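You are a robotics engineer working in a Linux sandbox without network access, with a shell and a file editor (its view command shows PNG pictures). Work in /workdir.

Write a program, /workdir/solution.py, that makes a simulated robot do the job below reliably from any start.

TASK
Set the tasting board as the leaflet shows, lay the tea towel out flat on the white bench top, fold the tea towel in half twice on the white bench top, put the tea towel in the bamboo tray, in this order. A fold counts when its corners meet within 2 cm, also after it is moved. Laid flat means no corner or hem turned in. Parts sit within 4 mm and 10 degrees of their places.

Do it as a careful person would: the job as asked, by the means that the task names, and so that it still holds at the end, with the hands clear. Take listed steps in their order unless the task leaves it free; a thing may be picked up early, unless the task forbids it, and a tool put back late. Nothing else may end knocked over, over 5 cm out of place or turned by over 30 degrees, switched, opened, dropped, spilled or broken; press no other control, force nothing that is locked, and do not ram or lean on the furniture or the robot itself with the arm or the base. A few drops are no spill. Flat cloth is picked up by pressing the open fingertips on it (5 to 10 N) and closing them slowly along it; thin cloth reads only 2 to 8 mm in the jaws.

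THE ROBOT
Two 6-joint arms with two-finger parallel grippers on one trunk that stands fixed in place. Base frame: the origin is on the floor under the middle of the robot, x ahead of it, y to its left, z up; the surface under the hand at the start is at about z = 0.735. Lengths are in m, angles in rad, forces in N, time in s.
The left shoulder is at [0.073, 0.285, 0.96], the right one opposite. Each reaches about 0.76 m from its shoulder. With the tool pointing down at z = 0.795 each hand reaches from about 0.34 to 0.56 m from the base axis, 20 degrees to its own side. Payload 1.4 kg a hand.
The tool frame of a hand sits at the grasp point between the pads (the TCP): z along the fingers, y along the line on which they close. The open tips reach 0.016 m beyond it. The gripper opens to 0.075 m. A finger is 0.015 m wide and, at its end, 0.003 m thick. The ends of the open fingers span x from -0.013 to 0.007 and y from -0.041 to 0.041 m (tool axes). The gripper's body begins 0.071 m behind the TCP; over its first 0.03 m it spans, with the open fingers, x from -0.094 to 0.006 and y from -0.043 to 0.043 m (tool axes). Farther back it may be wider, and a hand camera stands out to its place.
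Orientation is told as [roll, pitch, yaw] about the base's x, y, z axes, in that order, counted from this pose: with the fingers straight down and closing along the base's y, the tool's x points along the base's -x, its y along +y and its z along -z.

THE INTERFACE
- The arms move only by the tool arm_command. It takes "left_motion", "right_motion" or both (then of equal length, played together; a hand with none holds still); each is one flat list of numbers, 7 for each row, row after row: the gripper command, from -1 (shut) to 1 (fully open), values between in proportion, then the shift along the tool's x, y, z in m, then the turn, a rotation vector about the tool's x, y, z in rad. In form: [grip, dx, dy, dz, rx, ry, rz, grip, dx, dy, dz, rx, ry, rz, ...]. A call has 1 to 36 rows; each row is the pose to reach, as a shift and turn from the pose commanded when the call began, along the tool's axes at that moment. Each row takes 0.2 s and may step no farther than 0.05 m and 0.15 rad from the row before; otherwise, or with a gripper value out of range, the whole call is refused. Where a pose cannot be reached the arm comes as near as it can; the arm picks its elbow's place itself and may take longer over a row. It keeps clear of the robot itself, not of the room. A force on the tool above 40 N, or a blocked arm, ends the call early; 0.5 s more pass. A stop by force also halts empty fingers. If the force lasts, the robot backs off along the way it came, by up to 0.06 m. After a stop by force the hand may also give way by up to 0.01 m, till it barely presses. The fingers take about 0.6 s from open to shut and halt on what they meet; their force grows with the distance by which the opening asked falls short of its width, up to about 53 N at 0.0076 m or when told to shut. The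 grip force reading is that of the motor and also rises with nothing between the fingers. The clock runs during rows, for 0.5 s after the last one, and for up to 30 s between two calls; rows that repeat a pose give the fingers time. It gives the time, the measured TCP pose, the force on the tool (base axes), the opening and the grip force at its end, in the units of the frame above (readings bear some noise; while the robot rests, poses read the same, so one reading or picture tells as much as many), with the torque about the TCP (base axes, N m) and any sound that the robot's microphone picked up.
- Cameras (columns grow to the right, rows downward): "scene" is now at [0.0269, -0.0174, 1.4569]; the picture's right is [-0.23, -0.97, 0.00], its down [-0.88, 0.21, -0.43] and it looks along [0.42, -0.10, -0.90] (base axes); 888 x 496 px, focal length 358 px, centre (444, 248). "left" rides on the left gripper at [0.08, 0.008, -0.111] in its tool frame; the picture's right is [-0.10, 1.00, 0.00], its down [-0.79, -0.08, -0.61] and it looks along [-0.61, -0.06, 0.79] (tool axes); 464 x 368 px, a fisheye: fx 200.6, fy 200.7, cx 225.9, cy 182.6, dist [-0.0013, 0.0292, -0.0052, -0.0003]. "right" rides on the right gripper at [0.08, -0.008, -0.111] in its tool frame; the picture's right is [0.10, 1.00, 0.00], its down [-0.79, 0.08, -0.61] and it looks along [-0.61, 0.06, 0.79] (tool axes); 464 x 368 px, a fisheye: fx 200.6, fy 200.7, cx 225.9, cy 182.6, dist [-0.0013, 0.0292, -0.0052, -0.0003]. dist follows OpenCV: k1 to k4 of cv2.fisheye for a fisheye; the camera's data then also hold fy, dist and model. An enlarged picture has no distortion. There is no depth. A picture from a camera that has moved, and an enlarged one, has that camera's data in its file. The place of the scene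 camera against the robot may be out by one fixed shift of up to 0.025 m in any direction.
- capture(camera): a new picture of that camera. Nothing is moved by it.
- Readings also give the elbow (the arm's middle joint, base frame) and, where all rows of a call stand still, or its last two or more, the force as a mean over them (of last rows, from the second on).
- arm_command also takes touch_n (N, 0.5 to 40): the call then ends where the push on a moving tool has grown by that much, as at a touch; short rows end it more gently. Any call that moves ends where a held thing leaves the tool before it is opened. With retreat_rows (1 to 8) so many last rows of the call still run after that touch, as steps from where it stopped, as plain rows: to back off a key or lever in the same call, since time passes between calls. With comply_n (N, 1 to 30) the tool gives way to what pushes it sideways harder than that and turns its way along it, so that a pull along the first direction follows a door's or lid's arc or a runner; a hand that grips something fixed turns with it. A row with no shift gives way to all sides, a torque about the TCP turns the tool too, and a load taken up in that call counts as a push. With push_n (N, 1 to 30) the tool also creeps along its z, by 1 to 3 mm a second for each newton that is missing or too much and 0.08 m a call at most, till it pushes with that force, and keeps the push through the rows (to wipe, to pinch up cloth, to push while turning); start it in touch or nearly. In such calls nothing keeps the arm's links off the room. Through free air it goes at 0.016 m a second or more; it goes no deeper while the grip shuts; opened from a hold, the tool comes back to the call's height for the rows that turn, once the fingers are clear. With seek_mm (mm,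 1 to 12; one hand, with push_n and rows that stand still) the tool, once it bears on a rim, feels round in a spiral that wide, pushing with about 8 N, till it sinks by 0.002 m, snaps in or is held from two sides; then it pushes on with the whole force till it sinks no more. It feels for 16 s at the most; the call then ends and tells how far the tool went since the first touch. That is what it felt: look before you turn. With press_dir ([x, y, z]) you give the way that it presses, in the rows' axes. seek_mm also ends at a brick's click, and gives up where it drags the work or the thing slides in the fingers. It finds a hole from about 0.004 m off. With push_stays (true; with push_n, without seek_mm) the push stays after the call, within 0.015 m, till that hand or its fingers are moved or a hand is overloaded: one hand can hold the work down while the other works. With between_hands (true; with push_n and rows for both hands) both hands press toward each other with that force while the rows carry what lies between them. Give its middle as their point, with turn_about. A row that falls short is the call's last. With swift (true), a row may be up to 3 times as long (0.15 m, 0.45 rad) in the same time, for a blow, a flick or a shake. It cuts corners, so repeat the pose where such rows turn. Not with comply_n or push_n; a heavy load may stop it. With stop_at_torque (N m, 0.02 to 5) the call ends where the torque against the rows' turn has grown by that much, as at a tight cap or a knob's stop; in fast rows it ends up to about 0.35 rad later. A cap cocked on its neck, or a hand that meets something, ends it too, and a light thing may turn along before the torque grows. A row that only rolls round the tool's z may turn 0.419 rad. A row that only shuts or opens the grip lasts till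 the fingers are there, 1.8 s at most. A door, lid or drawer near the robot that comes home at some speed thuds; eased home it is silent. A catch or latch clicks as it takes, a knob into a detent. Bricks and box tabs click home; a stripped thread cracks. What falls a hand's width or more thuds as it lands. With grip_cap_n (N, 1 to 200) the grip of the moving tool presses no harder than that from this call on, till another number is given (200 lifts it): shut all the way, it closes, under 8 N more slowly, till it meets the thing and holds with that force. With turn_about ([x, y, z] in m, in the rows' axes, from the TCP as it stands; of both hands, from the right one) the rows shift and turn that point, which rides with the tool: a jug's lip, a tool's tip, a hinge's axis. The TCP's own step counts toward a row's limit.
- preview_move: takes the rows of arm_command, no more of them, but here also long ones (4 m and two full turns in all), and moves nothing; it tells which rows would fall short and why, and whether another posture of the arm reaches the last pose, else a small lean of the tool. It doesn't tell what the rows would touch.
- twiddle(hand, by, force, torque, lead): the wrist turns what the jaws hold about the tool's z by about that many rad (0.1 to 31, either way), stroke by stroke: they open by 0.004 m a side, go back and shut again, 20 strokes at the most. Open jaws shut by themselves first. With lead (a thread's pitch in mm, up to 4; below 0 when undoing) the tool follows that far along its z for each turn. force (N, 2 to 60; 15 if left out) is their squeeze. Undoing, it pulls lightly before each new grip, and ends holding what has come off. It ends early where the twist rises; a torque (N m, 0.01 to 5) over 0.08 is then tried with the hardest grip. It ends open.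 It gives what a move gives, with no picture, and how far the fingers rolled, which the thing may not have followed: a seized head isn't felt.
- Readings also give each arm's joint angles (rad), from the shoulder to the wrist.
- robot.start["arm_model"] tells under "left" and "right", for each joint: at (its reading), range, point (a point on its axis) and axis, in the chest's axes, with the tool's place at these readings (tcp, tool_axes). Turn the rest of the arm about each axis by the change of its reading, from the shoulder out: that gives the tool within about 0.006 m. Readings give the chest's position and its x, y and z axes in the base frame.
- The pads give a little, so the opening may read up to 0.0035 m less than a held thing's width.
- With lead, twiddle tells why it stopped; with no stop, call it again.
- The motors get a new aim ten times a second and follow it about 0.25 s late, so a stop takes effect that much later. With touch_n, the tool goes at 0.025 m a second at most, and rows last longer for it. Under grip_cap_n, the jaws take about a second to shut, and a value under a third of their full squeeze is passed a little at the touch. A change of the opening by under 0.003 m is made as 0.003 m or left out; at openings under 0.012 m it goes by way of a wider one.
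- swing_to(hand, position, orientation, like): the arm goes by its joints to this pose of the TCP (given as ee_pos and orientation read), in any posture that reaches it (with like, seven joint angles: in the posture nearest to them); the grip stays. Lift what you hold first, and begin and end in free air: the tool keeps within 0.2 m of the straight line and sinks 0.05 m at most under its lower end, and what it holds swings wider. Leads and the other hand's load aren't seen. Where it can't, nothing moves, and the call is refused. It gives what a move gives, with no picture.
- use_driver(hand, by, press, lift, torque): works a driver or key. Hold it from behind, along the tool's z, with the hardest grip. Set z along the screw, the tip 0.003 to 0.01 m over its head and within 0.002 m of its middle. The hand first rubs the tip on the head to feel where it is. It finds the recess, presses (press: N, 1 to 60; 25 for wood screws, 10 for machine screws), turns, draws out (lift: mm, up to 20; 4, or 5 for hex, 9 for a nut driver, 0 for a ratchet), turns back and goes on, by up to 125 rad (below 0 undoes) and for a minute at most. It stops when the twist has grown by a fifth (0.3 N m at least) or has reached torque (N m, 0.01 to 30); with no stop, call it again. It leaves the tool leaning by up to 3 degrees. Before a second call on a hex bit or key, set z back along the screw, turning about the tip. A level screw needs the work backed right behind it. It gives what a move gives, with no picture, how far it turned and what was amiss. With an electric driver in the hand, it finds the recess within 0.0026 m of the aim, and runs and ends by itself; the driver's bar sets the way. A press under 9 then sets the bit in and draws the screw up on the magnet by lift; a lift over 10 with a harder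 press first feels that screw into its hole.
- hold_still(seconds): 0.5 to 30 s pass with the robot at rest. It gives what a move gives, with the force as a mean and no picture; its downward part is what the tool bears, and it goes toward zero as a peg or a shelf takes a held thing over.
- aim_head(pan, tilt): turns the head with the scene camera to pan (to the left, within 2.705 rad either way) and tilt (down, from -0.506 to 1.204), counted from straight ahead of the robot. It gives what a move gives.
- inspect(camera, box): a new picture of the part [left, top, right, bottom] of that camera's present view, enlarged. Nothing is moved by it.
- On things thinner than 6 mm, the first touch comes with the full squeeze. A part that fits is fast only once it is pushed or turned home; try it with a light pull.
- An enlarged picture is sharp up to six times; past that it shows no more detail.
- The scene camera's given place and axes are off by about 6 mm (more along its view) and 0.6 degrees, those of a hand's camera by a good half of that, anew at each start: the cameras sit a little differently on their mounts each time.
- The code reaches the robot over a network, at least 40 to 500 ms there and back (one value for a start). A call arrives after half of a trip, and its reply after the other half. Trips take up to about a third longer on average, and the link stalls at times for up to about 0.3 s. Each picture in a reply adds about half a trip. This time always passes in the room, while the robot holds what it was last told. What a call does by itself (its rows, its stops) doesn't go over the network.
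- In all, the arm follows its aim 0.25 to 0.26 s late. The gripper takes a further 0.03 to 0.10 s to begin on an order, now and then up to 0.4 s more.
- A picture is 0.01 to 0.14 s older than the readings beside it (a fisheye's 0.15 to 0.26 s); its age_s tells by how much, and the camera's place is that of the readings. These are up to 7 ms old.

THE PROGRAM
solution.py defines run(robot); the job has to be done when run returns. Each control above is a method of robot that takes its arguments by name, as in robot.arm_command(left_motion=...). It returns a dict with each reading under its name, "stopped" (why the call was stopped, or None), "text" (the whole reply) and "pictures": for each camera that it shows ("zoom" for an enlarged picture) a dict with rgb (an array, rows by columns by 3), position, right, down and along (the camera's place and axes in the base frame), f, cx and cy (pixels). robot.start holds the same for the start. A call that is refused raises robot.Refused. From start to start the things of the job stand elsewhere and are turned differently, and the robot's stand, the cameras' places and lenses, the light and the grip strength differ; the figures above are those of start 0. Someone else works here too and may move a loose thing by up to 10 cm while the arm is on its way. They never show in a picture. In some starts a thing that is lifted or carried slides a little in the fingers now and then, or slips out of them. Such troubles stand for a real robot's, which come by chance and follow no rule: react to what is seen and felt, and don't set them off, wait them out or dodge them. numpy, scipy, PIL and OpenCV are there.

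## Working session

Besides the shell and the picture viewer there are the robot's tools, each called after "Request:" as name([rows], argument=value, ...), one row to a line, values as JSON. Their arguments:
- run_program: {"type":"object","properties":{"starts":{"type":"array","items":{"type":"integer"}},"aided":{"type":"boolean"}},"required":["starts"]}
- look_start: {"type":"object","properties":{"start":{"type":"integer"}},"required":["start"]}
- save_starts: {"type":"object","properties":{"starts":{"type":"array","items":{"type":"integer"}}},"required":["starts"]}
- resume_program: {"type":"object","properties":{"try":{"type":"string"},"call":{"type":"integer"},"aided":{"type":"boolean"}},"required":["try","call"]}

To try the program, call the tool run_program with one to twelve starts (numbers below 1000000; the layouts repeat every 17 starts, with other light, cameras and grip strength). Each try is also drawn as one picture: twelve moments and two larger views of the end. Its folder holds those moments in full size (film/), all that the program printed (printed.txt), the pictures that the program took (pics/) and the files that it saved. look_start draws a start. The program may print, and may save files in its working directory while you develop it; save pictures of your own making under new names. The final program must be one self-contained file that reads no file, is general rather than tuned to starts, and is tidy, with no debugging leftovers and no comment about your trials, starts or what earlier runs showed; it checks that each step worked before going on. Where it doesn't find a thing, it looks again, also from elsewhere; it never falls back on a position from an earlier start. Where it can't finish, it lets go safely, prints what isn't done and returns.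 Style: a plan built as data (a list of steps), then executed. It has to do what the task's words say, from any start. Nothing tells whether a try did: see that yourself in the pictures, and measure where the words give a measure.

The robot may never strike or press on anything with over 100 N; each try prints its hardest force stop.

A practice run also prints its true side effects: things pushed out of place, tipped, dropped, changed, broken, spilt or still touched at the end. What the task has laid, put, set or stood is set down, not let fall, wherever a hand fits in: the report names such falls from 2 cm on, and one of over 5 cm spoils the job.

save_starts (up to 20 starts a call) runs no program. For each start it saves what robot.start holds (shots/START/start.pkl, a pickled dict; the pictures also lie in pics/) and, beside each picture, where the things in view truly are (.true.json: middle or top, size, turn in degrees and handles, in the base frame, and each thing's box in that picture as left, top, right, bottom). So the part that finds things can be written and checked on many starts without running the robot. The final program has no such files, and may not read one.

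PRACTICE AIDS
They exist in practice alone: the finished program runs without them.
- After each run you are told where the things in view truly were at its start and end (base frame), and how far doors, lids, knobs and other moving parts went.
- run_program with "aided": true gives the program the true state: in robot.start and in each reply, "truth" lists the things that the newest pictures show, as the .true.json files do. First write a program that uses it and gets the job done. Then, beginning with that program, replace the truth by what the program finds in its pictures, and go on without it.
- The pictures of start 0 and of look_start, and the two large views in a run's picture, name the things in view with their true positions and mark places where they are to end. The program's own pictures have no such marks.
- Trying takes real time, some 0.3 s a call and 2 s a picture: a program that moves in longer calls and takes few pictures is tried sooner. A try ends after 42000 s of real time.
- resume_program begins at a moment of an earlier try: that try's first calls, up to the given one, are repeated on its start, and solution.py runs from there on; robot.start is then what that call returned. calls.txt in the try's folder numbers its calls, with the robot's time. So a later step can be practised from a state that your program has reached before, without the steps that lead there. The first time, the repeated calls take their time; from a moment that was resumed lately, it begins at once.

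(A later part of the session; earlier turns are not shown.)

```bash
cd /workdir; cat src/k_folds.py; cat src/z_plan.py; cat dev/x2.py
```

```text
# ---------------------------------------------------------------- folding the towel and putting it away

TILT = 0.8  # how far the fingers point back as they lay a crease down

# How a fold is made: the layers that it starts from, the pinch's opening, force and leeway, how far the hems hang over
# the bench, and how high the fingertips end.
Fold = namedtuple("Fold", "layers opening force within clear end")
FIRST_FOLD, SECOND_FOLD = Fold(1, 0.043, 7.0, 0.002, 0.035, 0.005), Fold(2, 0.071, 10.0, 0.003, 0.035, 0.007)

# Where the held towel is to be: the place of the fingertips' middle, its turn since it was taken, and the fingers' tilt.
Stage = namedtuple("Stage", "point turn tilt")


def middle_of(pinches):
    return np.mean([each.nip.spot for each in pinches.values()], 0)


def held_poses(job, room, pinches, stage):
    """By hand, the strain and the pose at a stage."""
    spin, middle = rot(UP * stage.turn), middle_of(pinches)
    return {hand: holding_at(job, room, hand, stage.point + spin @ at(each.nip.spot - middle, 0), rot(stage.tilt) @ spin @ each.tool.R)
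            for hand, each in pinches.items()}


def move_held(job, pinches, stages, pace=0.02, turn=0.11):
    room = Room(job.blocks(tray_open=True))
    poses = [held_poses(job, room, pinches, stage) for stage in stages]
    haul(job, {hand: [each[hand][1] for each in poses] for hand in pinches}, pace=pace, turn=turn)


def laying_stages(fold, goal, way, turn):
    """The stages that trail the doubled towel down, going this way, till the fingertips are at the goal."""
    length, tilt = (TOWEL_SIDE - fold.opening) / 2, TILT * np.cross(UP, way)
    steps = ((0.2, length + fold.clear, 0.0), (0.1, length + fold.clear - 0.07, 0.3), (0.062, 0.05, 0.75),
             (0.03, fold.end + 0.012, 1.0), (0.015, fold.end + 0.002, 1.0), (0.0, fold.end, 1.0))
    return [Stage(at(goal - back * way[:2], BENCH_Z + rise), turn, share * tilt) for back, rise, share in steps]


def choose_lay(job, fold, pinches, width, way, turn, goals):
    """The stages for the goal, among these with their costs, that has most room for the towel and suits the arms best."""
    solid, room, best = Room(job.blocks()), Room(job.blocks(tray_open=True)), (np.inf, None)

    def crowding(goal):
        corners = np.array([goal + ahead * way[:2] + side * width / 2 * across(way)
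                            for ahead, side in ((0.025, -1), (0.025, 1), (-0.2, 1), (-0.2, -1))])
        border = lifted(border_of(corners), BENCH_Z)
        return 30 * (max(0.035 - solid.distance(border).min(), 0) + max(0.03 + beyond_edge(job.bench, BENCH_HALF, border).max(), 0))

    for cost, goal in sorted(((cost + crowding(goal), goal) for cost, goal in goals), key=lambda option: option[0]):
        if cost >= best[0]:
            break
        stages = laying_stages(fold, goal, way, turn)
        checks = ((stages[0], 0.3), (stages[-1], 1.0), (stages[-1]._replace(point=stages[-1].point + 0.04 * way), 0.5))
        for stage, weight in checks:
            strains, poses = zip(*held_poses(job, room, pinches, stage).values())
            cost += weight * sum(strains) + 40 * max(0.015 - arms_gap(dict(zip(pinches, poses)), HOLDING_BALLS), 0)
        best = min(best, (cost, stages), key=lambda option: option[0])
    dbg("lay plan", best[0], best[1][-1].point, way, turn)
    return best[1]


def fold_by_crease(job, cloth, fold, pinches, stages, way):
    """Lifts the towel by the line of its crease, so that the halves hang together, and trails them down."""
    first, level = stages[0], np.zeros(3)
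    start, top = at(middle_of(pinches), BENCH_Z), at(middle_of(pinches), first.point[2])
    pinch(job, cloth, pinches, fold.force, fold.within, fold.layers)
    move_held(job, pinches, [Stage(start + share * (top - start), 0.0, level) for share in (0.3, 0.65, 1.0)])
    dbg("TRUE", "hung", [job.hand_view(hand) and 0 for hand in pinches])
    move_held(job, pinches, [Stage(top + share * (first.point - top), share * first.turn, level) for share in (0.33, 0.66, 1.0)])
    job.rig.grip(pinches, 0.0, rows=5)
    dbg("TRUE", "ready")
    move_held(job, pinches, stages[1:], [SWEEP, 0.035, 0.02, 0.012, 0.012], 0.25)
    dbg("TRUE", "laid", [job.rig.pose(h).R[:, 2].round(2).tolist() for h in pinches])
    slip_out(job, pinches, [0.045 * way + 0.006 * UP], 0.01 + 0.002 * fold.layers)
    job.folds.append(way[:2])


def crease_nips(fold, ends, line):
    return {hand: [Nip(end, across(line), fold.opening)] for hand, end in zip(("right", "left"), ends)}


def fold_across(job, cloth, fold, middle, line, insets):
    """Folds the towel along a line through a point, from right to left, and lays it down with the crease toward the robot.

    The hands pinch so far inside the outline."""
    ends = [cloth.edge_toward(middle, side * line) - side * inset * line for side, inset in zip((-1, 1), insets)]
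    pinches, way = checked_pinches(job, crease_nips(fold, ends, line)), -job.place.R[:, 0]
    if not pinches:
        return False
    dbg("crease pinches", *[(h, p.nip.spot.round(3).tolist(), p.tool.R[:, 2].round(2).tolist(), round(tool_yaw(p.tool), 2), round(p.ease, 2)) for h, p in pinches.items()])
    goals = [(3 * norm(np.subtract(offset, [-0.02, 0])), job.place([*offset, 0])[:2])
             for offset in itertools.product(np.arange(-0.06, 0.03, 0.015), np.arange(-0.04, 0.07, 0.02))]
    turn = wrap(bearing(way) - bearing(across(line)))
    fold_by_crease(job, cloth, fold, pinches, choose_lay(job, fold, pinches, TOWEL_SIDE / fold.layers, way, turn, goals), way)
    return True


def fold_once(job):
    cloth = look_at_towel(job)
    square = cloth.square(job.place.yaw)
    if not lies_flat(cloth.gaps(square), 0.006):
        raise Undone("the towel doesn't lie flat")
    ends = middles_of(square)[[0, 2]]
    line = unit(ends[1] - ends[0])
    if not fold_across(job, cloth, FIRST_FOLD._replace(**V["f1"]), ends.mean(0), line, (0.009, 0.009)):
        slide_towel(job, cloth, 1, [(wrap(job.place.yaw + np.pi / 2 - bearing(line)), job.place.p[:2])])
        raise Trouble("the towel had to be moved within reach")


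def look_at_folded(job):
    """Checks that the towel lies as the folds should have left it.

    Gives the towel, its outline's corners, the number of the side that is the last crease, and the way out across that."""
    cloth = look_at_towel(job, 2 * len(job.folds))
    quad = cloth.quad()
    crease = np.argmax(-np.array([across(side) for side in unit(np.roll(quad, -1, 0) - quad)]) @ job.folds[-1])
    job.folds[-1] = -across(unit(quad[crease - 3] - quad[crease]))
    sides = np.roll(sides_of(quad), -crease)
    wanted = TOWEL_SIDE * np.array([1.0, 0.5, 1.0, 0.5] if len(job.folds) == 1 else [0.5] * 4)
    dbg("FOLDED", len(job.folds), sides, sides_of(cloth.box()), cloth.misses(np.roll(quad, -crease, 0)), cloth.area / TOWEL_SIDE ** 2)
    if np.abs(sides - wanted).max() > V["neat"]:
        raise Undone("the corners of the folded towel don't meet")
    return cloth, quad, crease, job.folds[-1]


def turn_lengthwise(job):
    """Slides the doubled towel to where both hands can take its middle, with an end toward the robot."""
    cloth, _, _, out = look_at_folded(job)

    def ease(spot):
        offset, angle = spot
        middle, line = job.place([*offset, 0])[:2], heading(job.place.yaw + np.pi / 2 + angle)
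        ends = middle + np.outer([-1, 1], (TOWEL_SIDE / 4 - 0.017) * line)
        return ease_of(plan_pinches(job, crease_nips(SECOND_FOLD, ends, line))) - 2 * norm(offset) - 0.3 * abs(angle)

    offset, angle = max(itertools.product(itertools.product((-0.025, 0.0, 0.025), (-0.03, 0.0, 0.03)), (-0.3, 0.0, 0.3)), key=ease)
    turns = wrap(job.place.yaw + angle + np.array([-0.5, 0.5]) * np.pi - bearing(out))
    dbg("lengthwise", offset, angle)
    slide_towel(job, cloth, 2, [(turn, job.place([*offset, 0])[:2]) for turn in turns if abs(turn) < 2.2])


def fold_again(job):
    cloth, quad, _, out = look_at_folded(job)
    side = np.sign(out @ job.place.R[:2, 1])
    insets = V["insets"][::-1] if side > 0 else V["insets"]
    if abs(out @ job.place.R[:2, 0]) > 0.55 or not fold_across(job, cloth, SECOND_FOLD._replace(**V["f2"]), quad.mean(0), side * out, insets):
        turn_lengthwise(job)
        raise Trouble("the towel had to be moved within reach")


def into_tray(job):
    """The way along one of the tray's sides that leads from the towel's place into it."""
    ways = heading(job.tray.yaw + np.arange(4) * np.pi / 2)
    return ways[np.argmax(ways @ (job.tray.p - job.place.p)[:2])]


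def turn_to_tray(job):
    """Slides the folded towel in front of the tray, with its last crease toward it."""
    cloth, _, _, out = look_at_folded(job)
    way = into_tray(job)
    slide_towel(job, cloth, 4, [(wrap(bearing(way) - bearing(out)), job.tray.p[:2] - (TRAY_HALF[0] + 0.12 + TOWEL_SIDE / 4) * way)])


def scoop(job, cloth, pinches, out):
    """Slides the lower finger of a tilted hand in under the folded towel's crease, and shuts the other one on it."""
    rig, opening = job.rig, 0.03
    (hand, each), = pinches.items()
    start = Stage(at(each.nip.spot + 0.045 * out[:2], BENCH_Z + 0.001), 0.0, TILT * np.cross(UP, out))
    shut = held_poses(job, Room(job.blocks(tray_open=True)), pinches, start)[hand][1]
    wide = shut.shifted(upper_side(shut) * opening / 2)
    job.come_to({hand: wide.shifted(0.04 * UP)}, opening)
    for height in (0.02, 0.008):
        sight_cloth(job, hand, cloth, each.nip.spot, 0.2, [0.007, 0.007, 0.003])
        rig.settle(hand, wide.shifted(height * UP))
    rig.settle(hand, wide.shifted(-0.004 * UP), sink=True, press=4.0)
    dbg("TRUE", "down", (rig.pose(hand).p - wide.p) * 1e3, rig.state[hand + "_contact_force"])
    rig.offset[hand] = rig.offset[hand] + (wide.p[2] - rig.pose(hand).p[2]) * UP
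    for forward in (0.0, 0.02, V["under"]):
        push_on(rig, {hand: [wide.shifted(V["hover"] * UP - forward * out)]}, pace=0.006)
        dbg("TRUE", "round", (rig.pose(hand).p - wide.p) * 1e3, rig.state[hand + "_contact_force"])
    dbg("view", job.hand_view(hand) and 0)
    now = rig.pose(hand)
    push_on(rig, {hand: [now.shifted(-upper_side(now) * opening / 2)]}, opening=0.0, pace=0.003)
    rig.grip([hand], 0.0, rows=2, grip_cap_n=200)
    dbg("TRUE", "shut")
    if rig.width(hand) < 0.35 * LAYER:
        raise Trouble("the fingers didn't get round the folded towel")


def put_in_tray(job):
    """Takes the folded towel by its last crease and draws it low over the rim into the tray."""
    cloth, quad, crease, out = look_at_folded(job)
    way, out, edge = at(into_tray(job), 0), at(out, 0), middles_of(quad)[crease]
    pinches = plan_pinches(job, {"left": [Nip(edge - 0.028 * out[:2], out[:2], 0.03)]}) if way @ out > 0.8 else None
    if not pinches:
        turn_to_tray(job)
        raise Trouble("the towel had to be moved within reach")
    scoop(job, cloth, pinches, out)
    now, turn, tilt = tips_of(job.rig.pose("left")), wrap(bearing(way) - bearing(out)), TILT * np.cross(UP, way)
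    aside = (now[:2] - cloth.box().mean(0)) @ across(out)
    goal = at(job.tray.p[:2] + (TOWEL_SIDE / 4 - 0.005) * way[:2] + aside * across(way), TRAY_FLOOR_Z + 0.007)
    rim = at(goal - 0.185 * way, BENCH_Z + V["over"])
    move_held(job, pinches, [Stage(now + (rim - now) * [0.4, 0.4, 0.7], turn / 2, rot(-UP * turn / 2) @ tilt),
                             Stage(rim, turn, tilt), Stage(rim + 0.11 * way, turn, tilt),
                             Stage(goal - 0.02 * way + 0.018 * UP, turn, 0.8 * tilt), Stage(goal, turn, 0.6 * tilt)], 0.012)
    dbg("TRUE", "laid")
    slip_out(job, pinches, [0.012 * way + 0.012 * UP, 0.025 * way + 0.04 * UP], 0.014)


def check_tray(job):
    cloth, _, _, out = look_at_folded(job)
    dbg("TRAY", job.tray.inverse()(lifted(cloth.box(), 0))[:, :2].round(3).tolist())
    if beyond_edge(job.tray, TRAY_HALF, lifted(cloth.line, BENCH_Z)).max() > -0.005:
        slide_towel(job, cloth, 8, [(wrap(4 * (job.tray.yaw - bearing(out))) / 4, job.tray.p[:2])])
        raise Trouble("the towel had to be moved off the tray's rim")
# ---------------------------------------------------------------- the plan

def get_ready(job):
    with contextlib.suppress(Trouble, AttributeError):
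        job.rig.call("aim_head", pan=0.0, tilt=1.05)
    job.survey()


def finish(job):
    job.park()


def let_go_safely(job):
    """Sets down what the hands hold and lifts them clear."""
    rig = job.rig
    shut = [hand for hand in SIDES if hand not in job.held and rig.opening[hand] < 0.001]
    if job.place and shut:
        put_cloth_down(job, shut)
    for hand in SIDES:
        if hand in job.held and rig.width(hand) > job.held[hand].kind.width - 0.008:
            kind, held = job.held[hand]
            now = rig.pose(hand) @ held
            spots = [p for p in free_spots(job, kind) if rig.slack(hand, tool_for(job, hand, Pose(p, now.R))) > 0.3]
            stand_on_bench(job, hand, upright(min(spots, key=lambda p: norm(p - now.p), default=at(now.p, BENCH_Z)), now.yaw))
        job.held.pop(hand, None)
        if rig.pose(hand).p[2] < 0.885:
            rig.grip([hand], min(max(rig.width(hand) + 0.01, rig.opening[hand]), FULL_OPENING))
            rig.move({hand: job.rising(hand)})


# A step is tried so many times. Where it finds the work before it undone, the plan goes back to the step named by redo.
Step = namedtuple("Step", "name action arguments tries redo", defaults=((), 3, None))
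SPREAD = "lay the towel out flat"
PLAN = [
    Step("look the bench over", get_ready),
    *(Step(f"put the {seat.name} in its place", place_part, (seat,), 6) for seat in SEATS),
    Step(SPREAD, spread, tries=8),
    Step("fold the towel in half", fold_once, redo=SPREAD),
    Step("turn the towel lengthwise", turn_lengthwise, redo=SPREAD),
    Step("fold the towel in half again", fold_again, redo=SPREAD),
    Step("turn the towel to the tray", turn_to_tray, redo=SPREAD),
    Step("put the towel in the tray", put_in_tray, tries=4, redo=SPREAD),
    Step("check the towel in the tray", check_tray),
    Step("take the hands clear", finish),
]
FRESH_STARTS = 6


def carry_out(job, step):
    for _ in range(step.tries):
        try:
            step.action(job, *step.arguments)
            return True
        except Trouble as trouble:
            print(f"{step.name}: {trouble}")
            with contextlib.suppress(Trouble):
                let_go_safely(job)
            if isinstance(trouble, Undone):
                break
    return False


def run(robot):
    job, names = Job(robot), [step.name for step in PLAN]
    number, fresh_starts = 0, FRESH_STARTS
    while number < len(PLAN):
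        step = PLAN[number]
        dbg("STEP", step.name)
        if carry_out(job, step):
            number += 1
        elif step.redo and fresh_starts:
            number, fresh_starts = names.index(step.redo), fresh_starts - 1
        else:
            print("Not done:", "; ".join(names[number:]))
            return
    print("Done.")
import os
START=int(os.getcwd().rsplit('start',1)[1].split('_')[0]) if 'start' in os.getcwd() else 0
RUN=int(os.path.basename(os.getcwd())[:3]) if 'start' in os.getcwd() else 0
V=dict(neat=0.025,insets=(0.012,0.02),under=0.045,hover=0.004,over=0.048,folds=[],f1={},f2={},tea=True,skip=0,stop=99,limit=7000,redo=1)
VARIANTS={}
exec(open('/workdir/dev/variants.py').read())
V.update(VARIANTS.get(START,{})); V.update(VARIANTS.get(('run',RUN),{}))
class TimeUp(Exception): pass
_look=look_at_towel
def look_at_towel(job,layers=1):
    c=_look(job,layers)
    if 'start' in os.getcwd() and _time.time()-_S['t0']>V['limit']: raise TimeUp
    return c
def report(name,ok):
    t=_towel()
    if t:
        C=np.array(t['own_corners']); d=(np.sort(norm(C[:,None]-C)[np.triu_indices(4,1)])*1000).round().astype(int)
        txt=f"{name[:9]} {'' if ok else 'FAILED'} {t.get('lies_open')} {d[:2] if d[-1]>200 else d[-3:]} t={_time.time()-_S['t0']:.0f}"
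        print(txt) if name in('spread','fold_once','fold_again','check_tray') else dbg('PRINT',txt)
def main(robot):
    job=Job(robot); dbg('V',START,V); number=0; redo=V['redo']; names=[s.name for s in PLAN]
    while number<len(PLAN) and number<=V['stop']:
        step=PLAN[number]
        if step.action is place_part and not V['tea'] or 0<number<V['skip']: number+=1; continue
        dbg('STEP',step.name)
        if V['skip'] and number:
            job.place=choose_place(job); job.folds=[np.array(f,float) for f in V['folds']]; V['skip']=0
            for hand in SIDES: tune(job,hand)
        try: ok=carry_out(job,step)
        except TimeUp: print('time up in',step.name); break
        if number>5: report(step.action.__name__,ok)
        if ok or step.action is place_part: number+=1
        elif step.redo and redo: redo-=1; number=names.index(step.redo)
        else: break
```

```bash
cd /workdir; cat src/j_towel.py; cat src/f_world.py
```

```text
# ---------------------------------------------------------------- laying the towel out flat

INSET = 0.011  # how far inside the towel's edge the fingertips stand
CORNER_OPENING, HEM_OPENING = 0.048, 0.043
STRIP = 0.024  # how far from the hem the outer fingers stand when the towel is taken by it
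SWEEP = 0.07  # the pace at which a hanging hem meets the bench, so that it bends away behind even if it is curled
FAR_SIDE, NEAR_SIDE = 1, 3


def look_at_towel(job, layers=1):
    view = job.survey()
    points = cloth_points(view, job.bench)
    close = job.rig.zoom("scene", view, np.concatenate([points + 0.03 * way for way in (*np.eye(3), *-np.eye(3))]))
    dbg("TRUE", "look")
    return Cloth(close, points, BENCH_Z + 0.001 * layers)


def border_of(corners):
    return np.concatenate([np.linspace(a, b, 6, endpoint=False) for a, b in zip(corners, np.roll(corners, -1, 0))])


def choose_place(job):
    """The pose for the flat towel that has the most room round it and its corners in easy reach."""
    room, half = Room(job.blocks()), TOWEL_SIDE / 2
    rim = border_of(SQUARE * half)
    run_up = np.linspace([half + 0.07, -half], [half + 0.07, half], 6)

    def cost(place):
        border, corners = place(lifted(rim, 0.0)), place(lifted(SQUARE * half, 0.0))
        reach = norm((corners - [shoulder(hand) for hand in ("right", "right", "left", "left")])[:, :2])
        shortfalls = [0.08 - room.distance(border).min(), 0.04 - room.distance(place(lifted(run_up, 0.0))).min(),
                      0.06 + beyond_edge(job.bench, BENCH_HALF, corners).max(), 0.3 - corners[:, 0].min(),
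                      reach.max() - 0.52, 0.1 * abs(place.yaw)]
        return np.maximum(shortfalls, 0) ** 2 @ [1.5, 0.5, 2, 1, 1, 1]

    return min((upright([x, y, BENCH_Z], yaw) for x in np.arange(0.36, 0.52, 0.01) for y in np.arange(-0.2, 0.4, 0.015)
                for yaw in np.arange(-4, 5) * 0.1), key=cost)


def corner_nips(cloth, point, along_edge, along_side):
    """The nips with the outer finger in a corner, from the directions of the edge to be held and of the other one."""
    outer, nips, side = cloth.inset(point, INSET), [], np.sign(cross(along_edge, along_side))
    for angle in np.arange(-1, 8) * np.pi / 12 + 0.05:
        inward = heading(bearing(along_edge) + side * angle)
        if cloth.depth_at(outer + np.outer([0.5, 1], CORNER_OPENING * inward)).min() > 0.6 * INSET:
            nips.append(Nip(outer + CORNER_OPENING / 2 * inward, -inward, CORNER_OPENING, 0.9 * abs(angle - np.pi / 4),
                            CORNER_OPENING / 2))
    return nips


def pair_worth(cloth, a, b):
    """How likely two corners, b next along the outline from a, are the ends of one hem."""
    apart = norm(a.point - b.point)
    length = min(apart / TOWEL_SIDE, 1.0) if apart < 1.12 * TOWEL_SIDE else 0.3
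    return (a.trust + 0.1) * (b.trust + 0.1) * length / (1 + min(cloth.bow(a, b) / 0.04, 1.5))


def choose_corners(job, cloth, doubt):
    """Pinches at the two corners that promise to open the towel most; None if no two are in reach.

    Doubt mixes the choice up."""
    corners = [corner._replace(trust=corner.trust * math.exp(doubt * job.chance.normal())) for corner in cloth.corners()]
    pairs = sorted(itertools.permutations(corners, 2), key=lambda pair: -pair_worth(cloth, *pair))
    best = (0.0, None)
    for a, b in pairs[:14]:
        worth = pair_worth(cloth, a, b)
        if worth < best[0]:
            break
        nips = [corner_nips(cloth, a.point, a.ahead, a.back), corner_nips(cloth, b.point, b.back, b.ahead)]
        for hands, edge in ((("left", "right"), a.point - b.point), (("right", "left"), b.point - a.point)):
            turn = abs(wrap(bearing(edge) - np.pi / 2))
            pinches = plan_pinches(job, dict(zip(hands, nips))) if turn < 1.75 else None
            merit = worth * np.clip(ease_of(pinches) + 0.5 - 0.25 * turn, 0.05, 1.0)
            if pinches and merit > best[0] and can_pinch(job, pinches):
                best = (merit, pinches, a.trust, b.trust)
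    dbg("pair", best[0], *best[2:], *[(h, p.nip.spot.round(3).tolist(), round(tool_yaw(p.tool), 2), round(p.ease, 2)) for h, p in (best[1] or {}).items()])
    return best[1]


def bring_round(job, cloth):
    """Slides the towel to its place, and turns its most promising hem toward the robot."""
    pairs = list(itertools.permutations(cloth.corners(), 2))
    a, b = max(pairs, key=lambda pair: pair_worth(cloth, *pair)) if pairs else (None, None)
    turn = np.clip(wrap(job.place.yaw + np.pi / 2 - bearing(a.point - b.point)), -1.4, 1.4) if pairs else 0.0
    turn += 0.3 * job.chance.normal()
    slide_towel(job, cloth, 3, [(share * turn, job.place.p[:2]) for share in (1.0, 0.8)])


def held_edge(points):
    """The middle between the hands' points, and the way from the right one to the left one."""
    return (points["left"] + points["right"]) / 2, (points["left"] - points["right"])[:2]


def side_by_side(job, middles, edge, axes):
    """Ways for the hands that hold the ends of an edge; they turn toward parallel where they would come too close."""
    room, ways = Room(job.blocks(tray_open=True)), {hand: [] for hand in SIDES}
    toe = {hand: wrap(bearing(R[:, 1]) - bearing(edge)) for hand, R in axes.items()}
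    for middle in middles:
        trials = ({hand: holding_at(job, room, hand, middle + side / 2 * at(edge, 0), rot(-UP * share * toe[hand]) @ axes[hand])[1]
                   for hand, side in SIDES.items()} for share in (0.0, 0.25, 0.5, 0.75, 1.0))
        tried = []
        for poses in trials:
            tried.append((arms_gap(poses, HOLDING_BALLS), poses))
            if tried[-1][0] > 0.008:
                break
        for hand, pose in max(tried, key=lambda trial: trial[0])[1].items():
            ways[hand].append(pose)
    return ways


def lift_by_edge(job, pinches, high, turn):
    """Lifts the held edge till its middle is at a point, turning it on the way; gives the hands' axes there."""
    middle, edge = held_edge({hand: tips_of(job.rig.pose(hand)) for hand in SIDES})
    ways = {hand: [] for hand in SIDES}
    for share, rise in ((0.05, 0.25), (0.25, 0.6), (0.6, 0.9), (1.0, 1.0)):
        spin, point = rot(UP * turn * share), middle + (high - middle) * [share, share, rise]
        step = side_by_side(job, [point], spin @ at(edge, 0), {hand: spin @ pinches[hand].tool.R for hand in SIDES})
        ways = {hand: way + step[hand] for hand, way in ways.items()}
    haul(job, ways)
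    return {hand: way[-1].R for hand, way in ways.items()}


def hang_up(job, cloth, pinches):
    """Lifts the towel by two corners and stretches it between them over its place.

    Gives the turn that this took, and how far the hands are apart."""
    rig, place = job.rig, job.place
    pinch(job, cloth, pinches, 7.0, 0.005, reach=0.08)
    _, edge = held_edge({hand: tips_of(rig.pose(hand)) for hand in SIDES})
    turn, high = wrap(bearing(place.R[:, 1]) - bearing(edge)), at(place.p, BENCH_Z + 1.08 * TOWEL_SIDE)
    axes, apart = lift_by_edge(job, pinches, high, turn), norm(edge)
    for wanted in np.arange(apart + 0.012, 1.4 * TOWEL_SIDE, 0.02):
        haul(job, side_by_side(job, [high], wanted * place.R[:, 1], axes), pace=0.01)
        apart = norm(tips_of(rig.pose("left")) - tips_of(rig.pose("right")))
        if wanted - apart > 0.012:
            break
    dbg("TRUE", "hung", apart)
    return turn, max(apart - 0.003, 0.16)


def trail_down(job, pinches, turn, apart, goal, way, length):
    """Lays the hanging towel down, going this way, till the fingertips are at a goal with so much of it behind them."""
    room, end = Room(job.blocks()), goal[2] - BENCH_Z
    axes = {hand: rot(UP * turn) @ tool_axes(tool_yaw(pinches[hand].tool), 0.1) for hand in SIDES}
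    for run_up in length + np.arange(0.065, 0.01, -0.01):
        steps = ((run_up, length + 0.035), (run_up - 0.1, length - 0.035), (0.45 * length + 0.01, 0.45 * length + 0.01),
                 (0.04, end + 0.015), (0.0, end))
        ways = side_by_side(job, [at(goal - back * way, BENCH_Z + rise) for back, rise in steps], apart * job.place.R[:, 1], axes)
        if min(room.gap(poses[0], HOLDING_BALLS) for poses in ways.values()) > 0.012:
            break
    haul(job, {hand: poses[:1] for hand, poses in ways.items()}, pace=0.02)
    job.rig.grip(SIDES, 0.0, rows=5)
    dbg("TRUE", "ready", [job.rig.pose(h).R[:, 2].round(2).tolist() for h in SIDES])
    haul(job, {hand: poses[1:] for hand, poses in ways.items()}, pace=[SWEEP, 0.045, 0.035, 0.02], turn=0.25)
    dbg("TRUE", "laid")


def lay_out(job, cloth, pinches, inset):
    """Lifts the towel by two corners, so far inside them, and lays it down again with the same face up."""
    middle, edge = held_edge({hand: each.nip.spot for hand, each in pinches.items()})
    way, opening = job.place.R[:, 0] * np.sign(cross(edge, cloth.middle - middle)), pinches["left"].nip.opening
    turn, apart = hang_up(job, cloth, pinches)
    outward = {hand: (rot(UP * turn) @ at(pinches[hand].nip.way, 0))[:2] for hand in SIDES}
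    length = TOWEL_SIDE - inset - opening * np.clip(np.mean([out @ way[:2] for out in outward.values()]), 0, 1)
    goal = job.place.p + (length - TOWEL_SIDE / 2 - 0.015) * way + (inset + 0.01) * UP
    trail_down(job, pinches, turn, apart, goal, way, length)
    smooth_out(job, outward, opening, 0.015 * way[:2])


def hem_pinches(job, cloth, square):
    """Pinches at both ends of the near hem that close across it, and how far the outer fingers are from it."""
    middles, hem = middles_of(square), unit(square[3] - square[0])
    out = unit(middles[NEAR_SIDE] - middles[FAR_SIDE])
    for inset in (STRIP, STRIP + 0.014):
        spot = cloth.edge_toward(square.mean(0), out) - (inset + HEM_OPENING / 2) * out
        reach = {hand: min(norm(cloth.edge_toward(finger, side * hem) - finger)
                           for finger in spot + np.outer([-0.5, 0.5], HEM_OPENING * out)) for hand, side in SIDES.items()}
        nips = {hand: [Nip(spot + (reach[hand] - by) * side * hem, out, HEM_OPENING, 15 * (by - INSET), HEM_OPENING / 2)
                       for by in (INSET, INSET + 0.015)] for hand, side in SIDES.items()}
        pinches = checked_pinches(job, nips) if min(reach.values()) > 0.11 else None
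        if pinches:
            return pinches, inset
    return None, None


def turn_over(job, cloth, pinches, inset):
    """Lifts the towel by its near hem and lays it down the other way up, so that what was tucked under lies on top."""
    way, length = job.place.R[:, 0], TOWEL_SIDE - inset - HEM_OPENING
    near = job.place(lifted(SQUARE[[0, 3]] * TOWEL_SIDE / 2, 0.0))
    closer = np.clip(min(-0.01 - beyond_edge(job.bench, BENCH_HALF, near).max(), near[:, 0].min() - 0.255), 0, 0.06)
    goal = job.place.p + (length - TOWEL_SIDE / 2 - closer) * way + 0.009 * UP
    trail_down(job, pinches, *hang_up(job, cloth, pinches), goal, way, length)
    release(job, {hand: 0.02 * way for hand in SIDES}, 0.02)


def lies_flat(gaps, leeway):
    """Whether none of these gaps tells of a corner or a hem that is turned in."""
    return all(gap.size < 0.011 + leeway and gap.cut < 0.009 + leeway for gap in gaps)


def spread(job):
    """Lays the towel out flat: by two corners till it is open, then by a hem, over and back, till nothing is turned in."""
    job.survey()
    for hand in SIDES:
        tune(job, hand)
    job.folds, last = [], None
    for attempt in range(20):
        cloth = look_at_towel(job)
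        job.place, pinches, action = choose_place(job), None, lay_out if last is turn_over else turn_over
        if cloth.area > (0.65 if last is turn_over else 0.8) * TOWEL_SIDE ** 2:
            square = cloth.square(job.place.yaw, FAR_SIDE if last is turn_over else None)
            gaps = cloth.gaps(square)
            dbg("GAPS", last and last.__name__, *[f"{g.size * 1e3:.0f}/{g.cut * 1e3:.0f}" for g in gaps], cloth.area / TOWEL_SIDE ** 2)
            if lies_flat(gaps, min(0.0003 * attempt, 0.003)):
                return
            if max(gap.size for gap in gaps) < (0.1 if last is turn_over else 0.06):
                pinches, inset = hem_pinches(job, cloth, square)
        if not pinches:
            action, pinches, inset = lay_out, choose_corners(job, cloth, 0.1 * min(attempt, 4)), INSET
        dbg("LAY", action.__name__, inset if pinches else "bring round")
        if pinches:
            action(job, cloth, pinches, inset)
        else:
            bring_round(job, cloth)
        last = action
    raise Trouble("the towel doesn't come out flat")


def put_cloth_down(job, hands):
    """Lowers whatever these hands still hold of the towel onto the bench, and lets it go."""
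    rig = job.rig
    holding = [hand for hand in hands if rig.width(hand) > 0.35 * LAYER and rig.pose(hand).p[2] > BENCH_Z + 0.05]
    if len(holding) == 1:
        empty = OTHER[holding[0]]
        rig.grip([empty], 0.036)
        job.park([empty])
    if holding:
        tips = {hand: tips_of(rig.pose(hand)) for hand in holding}
        middle = sum(tips.values()) / len(tips)
        over = at(job.place.p + 0.05 * job.place.R[:, 0], max(middle[2], BENCH_Z + 0.1))
        down = at(job.place.p - 0.07 * job.place.R[:, 0], BENCH_Z + 0.02)
        points = {hand: [p + at(tip - middle, 0) for p in (over, (over + down) / 2, down)] for hand, tip in tips.items()}
        push_on(rig, along(job, points, {hand: tool_axes(tool_yaw(rig.pose(hand)), 0.1) for hand in holding}))
    release(job, {hand: np.zeros(2) for hand in holding or hands}, 0.036)
# ---------------------------------------------------------------- what is where

BRISK = {"pace": 0.044, "turn": 0.135}
OPEN_HAND = hand_balls(0.05)


def parked(hand):
    return Pose(np.array([0.06, 0.56 * SIDES[hand], 0.97]), tool_axes(1.5 * SIDES[hand]))


def part_blocks(part):
    pose, kind = upright(part.pose.p, part.pose.yaw), part.kind
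    base = pose.p[2]
    if kind is LID:
        return [Block(pose, np.zeros(2), kind.radius, base + 0.013), Block(pose, np.zeros(2), 0.007, base + kind.height)]
    blocks = [Block(pose, np.zeros(2), kind.radius, base + kind.height)]
    if kind is POT:
        blocks.append(Block(pose, np.array([0.048, 0.0]), 0.005, base + 0.045))
    return blocks


class Job:
    """The robot and what is known of the bench."""

    def __init__(self, robot):
        self.rig = Rig(robot)
        self.bench = self.board = self.leaflet = self.tray = None
        self.placed = {}  # by seat name: the part's pose in the board's axes
        self.loose, self.cloth_blocks = [], []
        self.held = {}  # by hand: the part in it, posed in the tool's axes
        self.tuned = set()  # the hands whose cameras have been set against their fingers
        self.sighted = set()  # the hands that have been set right by the board or the tray
        self.failed = []  # ways of taking hold that came to nothing
        self.place = None  # where the towel is laid out; x points away from the robot
        self.folds = []  # for each fold, the way from the loose edges to its crease
        self.chance = np.random.default_rng(0)

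    def blocks(self, without=None, tray_open=False):
        blocks = [*ROBOT_BLOCKS, Block(self.board, BOARD_HALF, 0.0, BOARD_Z)]
        if self.leaflet:
            blocks.append(self.leaflet)
        if self.tray and tray_open:
            wall = upright([TRAY_HALF[0] - 0.004, 0, 0])
            blocks += [Block(self.tray @ upright([0, 0, 0], side * np.pi / 2) @ wall, np.array([0.004, TRAY_HALF[1]]), 0.0,
                             TRAY_RIM_Z) for side in range(4)]
        elif self.tray:
            blocks.append(Block(self.tray, TRAY_HALF, 0.0, TRAY_RIM_Z))
        return blocks + [block for part in self.on_board() + self.loose if part is not without
                         for block in part_blocks(part)]

    def on_board(self):
        return [Part(seat.kind, self.board @ self.placed[seat.name]) for seat in SEATS if seat.name in self.placed]

    def in_open(self, point, margin):
        """Whether a point is on the bench, and neither on nor behind the leaflet."""
        behind = self.leaflet and beyond_edge(self.leaflet.pose @ upright([0.3, 0, 0]),
                                              self.leaflet.half + [0.31, 0.1], point) < 0
        return beyond_edge(self.bench, BENCH_HALF, point) < -margin and not behind

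    def over(self, hand, pose, z, least=0.05):
        """A pose at a height over another, drawn in till it is in reach and clear of the leaflet."""
        pose = drawn_in(self.rig, hand, pose.at_height(z), least)
        for _ in range(24 if self.leaflet else 0):
            if Room([self.leaflet]).gap(pose, OPEN_HAND) > 0.02:
                break
            pose = pose.shifted(-0.005 * at(heading(facing_out(hand, pose.p)), 0))
        return pose

    def round_to(self, hand, a, b):
        """The way of an empty hand between two poses well over the bench."""
        return [self.over(hand, pose, pose.p[2], 0.0) for pose in way_round(self.rig, hand, a, b)]

    def rising(self, hand):
        """The way that lifts an empty hand well over the things on the bench."""
        pose = self.rig.pose(hand)
        return [self.over(hand, pose, z) for z in (0.83, 0.9) if z > pose.p[2] + 0.015] or [pose]

    def park(self, wanted=SIDES):
        """Takes the arms out of the scene camera's view."""
        rig = self.rig
        hands = [hand for hand in wanted if norm(rig.pose(hand).p - parked(hand).p) > 0.05]
        for hand in [hand for hand in hands if not rig.elbow_up(hand)]:
            rig.swing(hand, parked(hand))
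            hands.remove(hand)
        ways = {hand: self.rising(hand) for hand in hands}
        if ways:
            rig.move({hand: way + self.round_to(hand, way[-1], parked(hand)) for hand, way in ways.items()}, **BRISK)
        for hand in [hand for hand in wanted if hand in rig.unsure]:
            rig.swing(hand, parked(hand))

    def way_to(self, hand, pose):
        """The way of an empty hand to well over a pose."""
        up = self.rising(hand)
        return up + self.round_to(hand, up[-1], self.over(hand, pose, max(pose.p[2], 0.9), 0.3))

    def parted(self, poses):
        """Poses of the hands, moved aside toward their shoulders as far as it takes for them to rise and turn freely."""
        balls, room = hand_balls(0.04), Room(self.blocks())
        for _ in range(15 if len(poses) > 1 else 0):
            if arms_gap(poses, balls) > 0.06:
                break
            steps = {hand: pose.shifted(0.01 * at(unit((shoulder(hand) - pose.p)[:2] + [0.25, 0]), 0))
                     for hand, pose in poses.items()}
            poses = {hand: step if room.gap(step, balls) > 0.015 and self.rig.slack(hand, step) > 0.02 else poses[hand]
                     for hand, step in steps.items()}
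        return poses

    def come_to(self, goals, opening):
        """Brings empty hands down to poses from above."""
        rig, aside = self.rig, self.parted(goals)
        rig.move({hand: self.way_to(hand, pose) for hand, pose in aside.items()}, opening, **BRISK)
        rig.move({hand: [self.over(hand, pose, max(pose.p[2], 0.84), 0.02), pose] + [goals[hand]] * (aside is not goals)
                  for hand, pose in aside.items()})

    def survey(self):
        """Looks the bench over with the arms out of the way; gives the picture."""
        rig = self.rig
        self.park()
        view = rig.look("scene")
        if self.tray is None:
            tray, score = find_tray(view, WORK_MIDDLE, 0.75, [])
            self.tray = levelled(tray, BENCH_Z) if score > 0.75 else None
        board, close = board_in_scene(rig, view, self.tray)
        if self.board is None:
            rig.shift_camera("scene", [view, close], UP * (BOARD_Z - board.p[2]))
            board = board.at_height(BOARD_Z)
            self.bench = find_bench(view, robot_mask(rig, view))
            self.placed = {seat.name: seat.place for seat in seats_filled(close, board)}
        else:
            board = Pose(close.on_level(close.project(board.p), BOARD_Z), board.R)
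        self.board = levelled(board, BOARD_Z)
        self.leaflet = find_leaflet(view, self.bench, self.board) or self.leaflet
        others = [block for block in (Block(self.board, BOARD_HALF, 0.0, BOARD_Z), self.leaflet) if block]
        tray, score = find_tray(view, WORK_MIDDLE, 0.75, others)
        if score > 0.55:
            self.tray = levelled(tray, BENCH_Z)
        self.cloth_blocks = self.heap_blocks(view)
        self.loose = self.loose_parts(view) if len(self.placed) < len(SEATS) else []
        dbg("survey", self.board.p, np.degrees(self.board.yaw), list(self.placed), *[(p.kind.name, p.pose.p.round(3).tolist()) for p in self.loose])
        return view

    def heap_blocks(self, view):
        """Posts that stand for the crumpled towel."""
        chart = Chart(WORK_MIDDLE, 0.6, 0.005, BENCH_Z + 0.01)
        cloth = (chart.draw(view, is_cloth(view)) > 0.5) & (beyond_edge(self.bench, BENCH_HALF, chart.points) < -0.02)
        depth = ndimage.distance_transform_edt(opened(cloth, 1))[::4, ::4] * chart.cell
        return [Block(upright(point), np.zeros(2), 0.011, BENCH_Z + min(0.02 + inset, 0.055))
                for point, inset in zip(chart.points[::4, ::4][depth > 0], depth[depth > 0])]

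    def loose_parts(self, view):
        parts = []
        for kind in (POT, LID, CUP):
            for spot in spots_of(kind, view, WORK_MIDDLE, 0.75):
                taken = any(norm(spot - part.pose.p[:2]) < 0.033 for part in self.on_board() + parts)
                if taken or not self.in_open(spot, 0.005):
                    continue
                base = BOARD_Z - 0.002 if beyond_edge(self.board, BOARD_HALF, spot) < 0 else BENCH_Z
                middle = view.on_level(view.project(at(spot, BENCH_Z + 0.7 * kind.height)), base + 0.7 * kind.height)
                close = self.rig.zoom("scene", view, middle + 0.065 * np.concatenate([np.eye(3), -np.eye(3)]))
                fit = fit_part(kind.edges, close, upright(at(middle, base)), [0.005, 0.005, 0.0005], 0.01)
                if fit.share > 0.5:
                    pose = spout_turn(close, fit.pose, np.arange(-3.1, 3.2, 0.1)) if kind is POT else fit.pose
                    parts.append(Part(kind, levelled(pose, base)))
                else:
                    dbg("not a", kind.name, spot, fit.share)
        return parts

    def hand_view(self, hand):
        """A picture by a hand's camera, whose place is set against the fingertips at the first chance."""
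        rig = self.rig
        view = rig.look(hand)
        if hand not in self.tuned and hand not in self.held and rig.width(hand) > 0.03:
            tool = rig.pose(hand)
            fit = fit_pose([view], lambda eye, reach: finger_edges(rig.width(hand)), tool,
                           [0.004, 0.004, 0.004, 0, 0, 0], [0.006, 0.004, 0.002, 0.001])
            dbg("fingers", hand, tool.inverse()(fit.pose.p), fit.share)
            if fit.share > 0.7:
                rig.shift_camera(hand, [view], tool.p - fit.pose.p)
                self.tuned.add(hand)
        return view

    def finger_mask(self, hand, view):
        tool = self.rig.pose(hand)
        return view.covered([tool(cloud) for cloud in finger_clouds(self.rig.width(hand))], 2).astype(np.float32)

    def sight_board(self, hand, view, parts=()):
        """Sets a hand right by the board as its camera sees it; True if the board is not where it was."""
        hidden = np.maximum(not_board(view), view.covered([part.pose(part.kind.body) for part in parts], 3))
        seen = sight_slab(view, self.board, BOARD_HALF, board_edges, hidden)
        moved = norm(seen.p - self.board.p) > 0.035 or abs(wrap(seen.yaw - self.board.yaw)) > 0.17
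        if moved:
            self.board = levelled(seen, BOARD_Z)
        self.rig.register(hand, [view], seen, self.board)
        self.sighted.add(hand)
        return moved

    def sight_tray(self, hand, view):
        """Sets a hand right by the tray as its camera sees it."""
        rim = self.tray.at_height(TRAY_RIM_Z)
        seen = sight_slab(view, rim, TRAY_HALF, tray_edges, not_board(view))
        if norm(seen.p - rim.p) > 0.04:
            raise Trouble("the tray isn't where it was")
        self.rig.register(hand, [view], seen, rim)
        self.sighted.add(hand)


def sight_slab(view, guess, half, edges, hidden):
    """The pose of the board or the tray in a picture by a hand's camera."""
    def fitted(start, reaches):
        return fit_pose([view], edges, start, [0.012, 0.012, 0.008, 0.04, 0.04, 0.08],
                        [*reaches, 0.006, 0.003, 0.002, 0.001], [hidden])

    fit = fitted(guess, [])
    if fit.share < 0.75:
        chart = Chart(guess.p, 0.27, 0.004, guess.p[2])
        rough, _ = find_slab(chart, wood_evidence(view, chart), half, guess.yaw + np.arange(-0.6, 0.61, 0.06))
        fit = max(fit, *(fitted(start, reaches) for start in (guess, rough) for reaches in ([0.012], [0.02, 0.012])),
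                  key=lambda f: f.share)
    dbg("slab seen", (fit.pose.p - guess.p) * 1e3, np.degrees(rotvec(fit.pose.R @ guess.R.T)), fit.share)
    if fit.share < 0.5:
        raise Trouble("the hand's camera doesn't show the board or the tray clearly")
    return fit.pose
```

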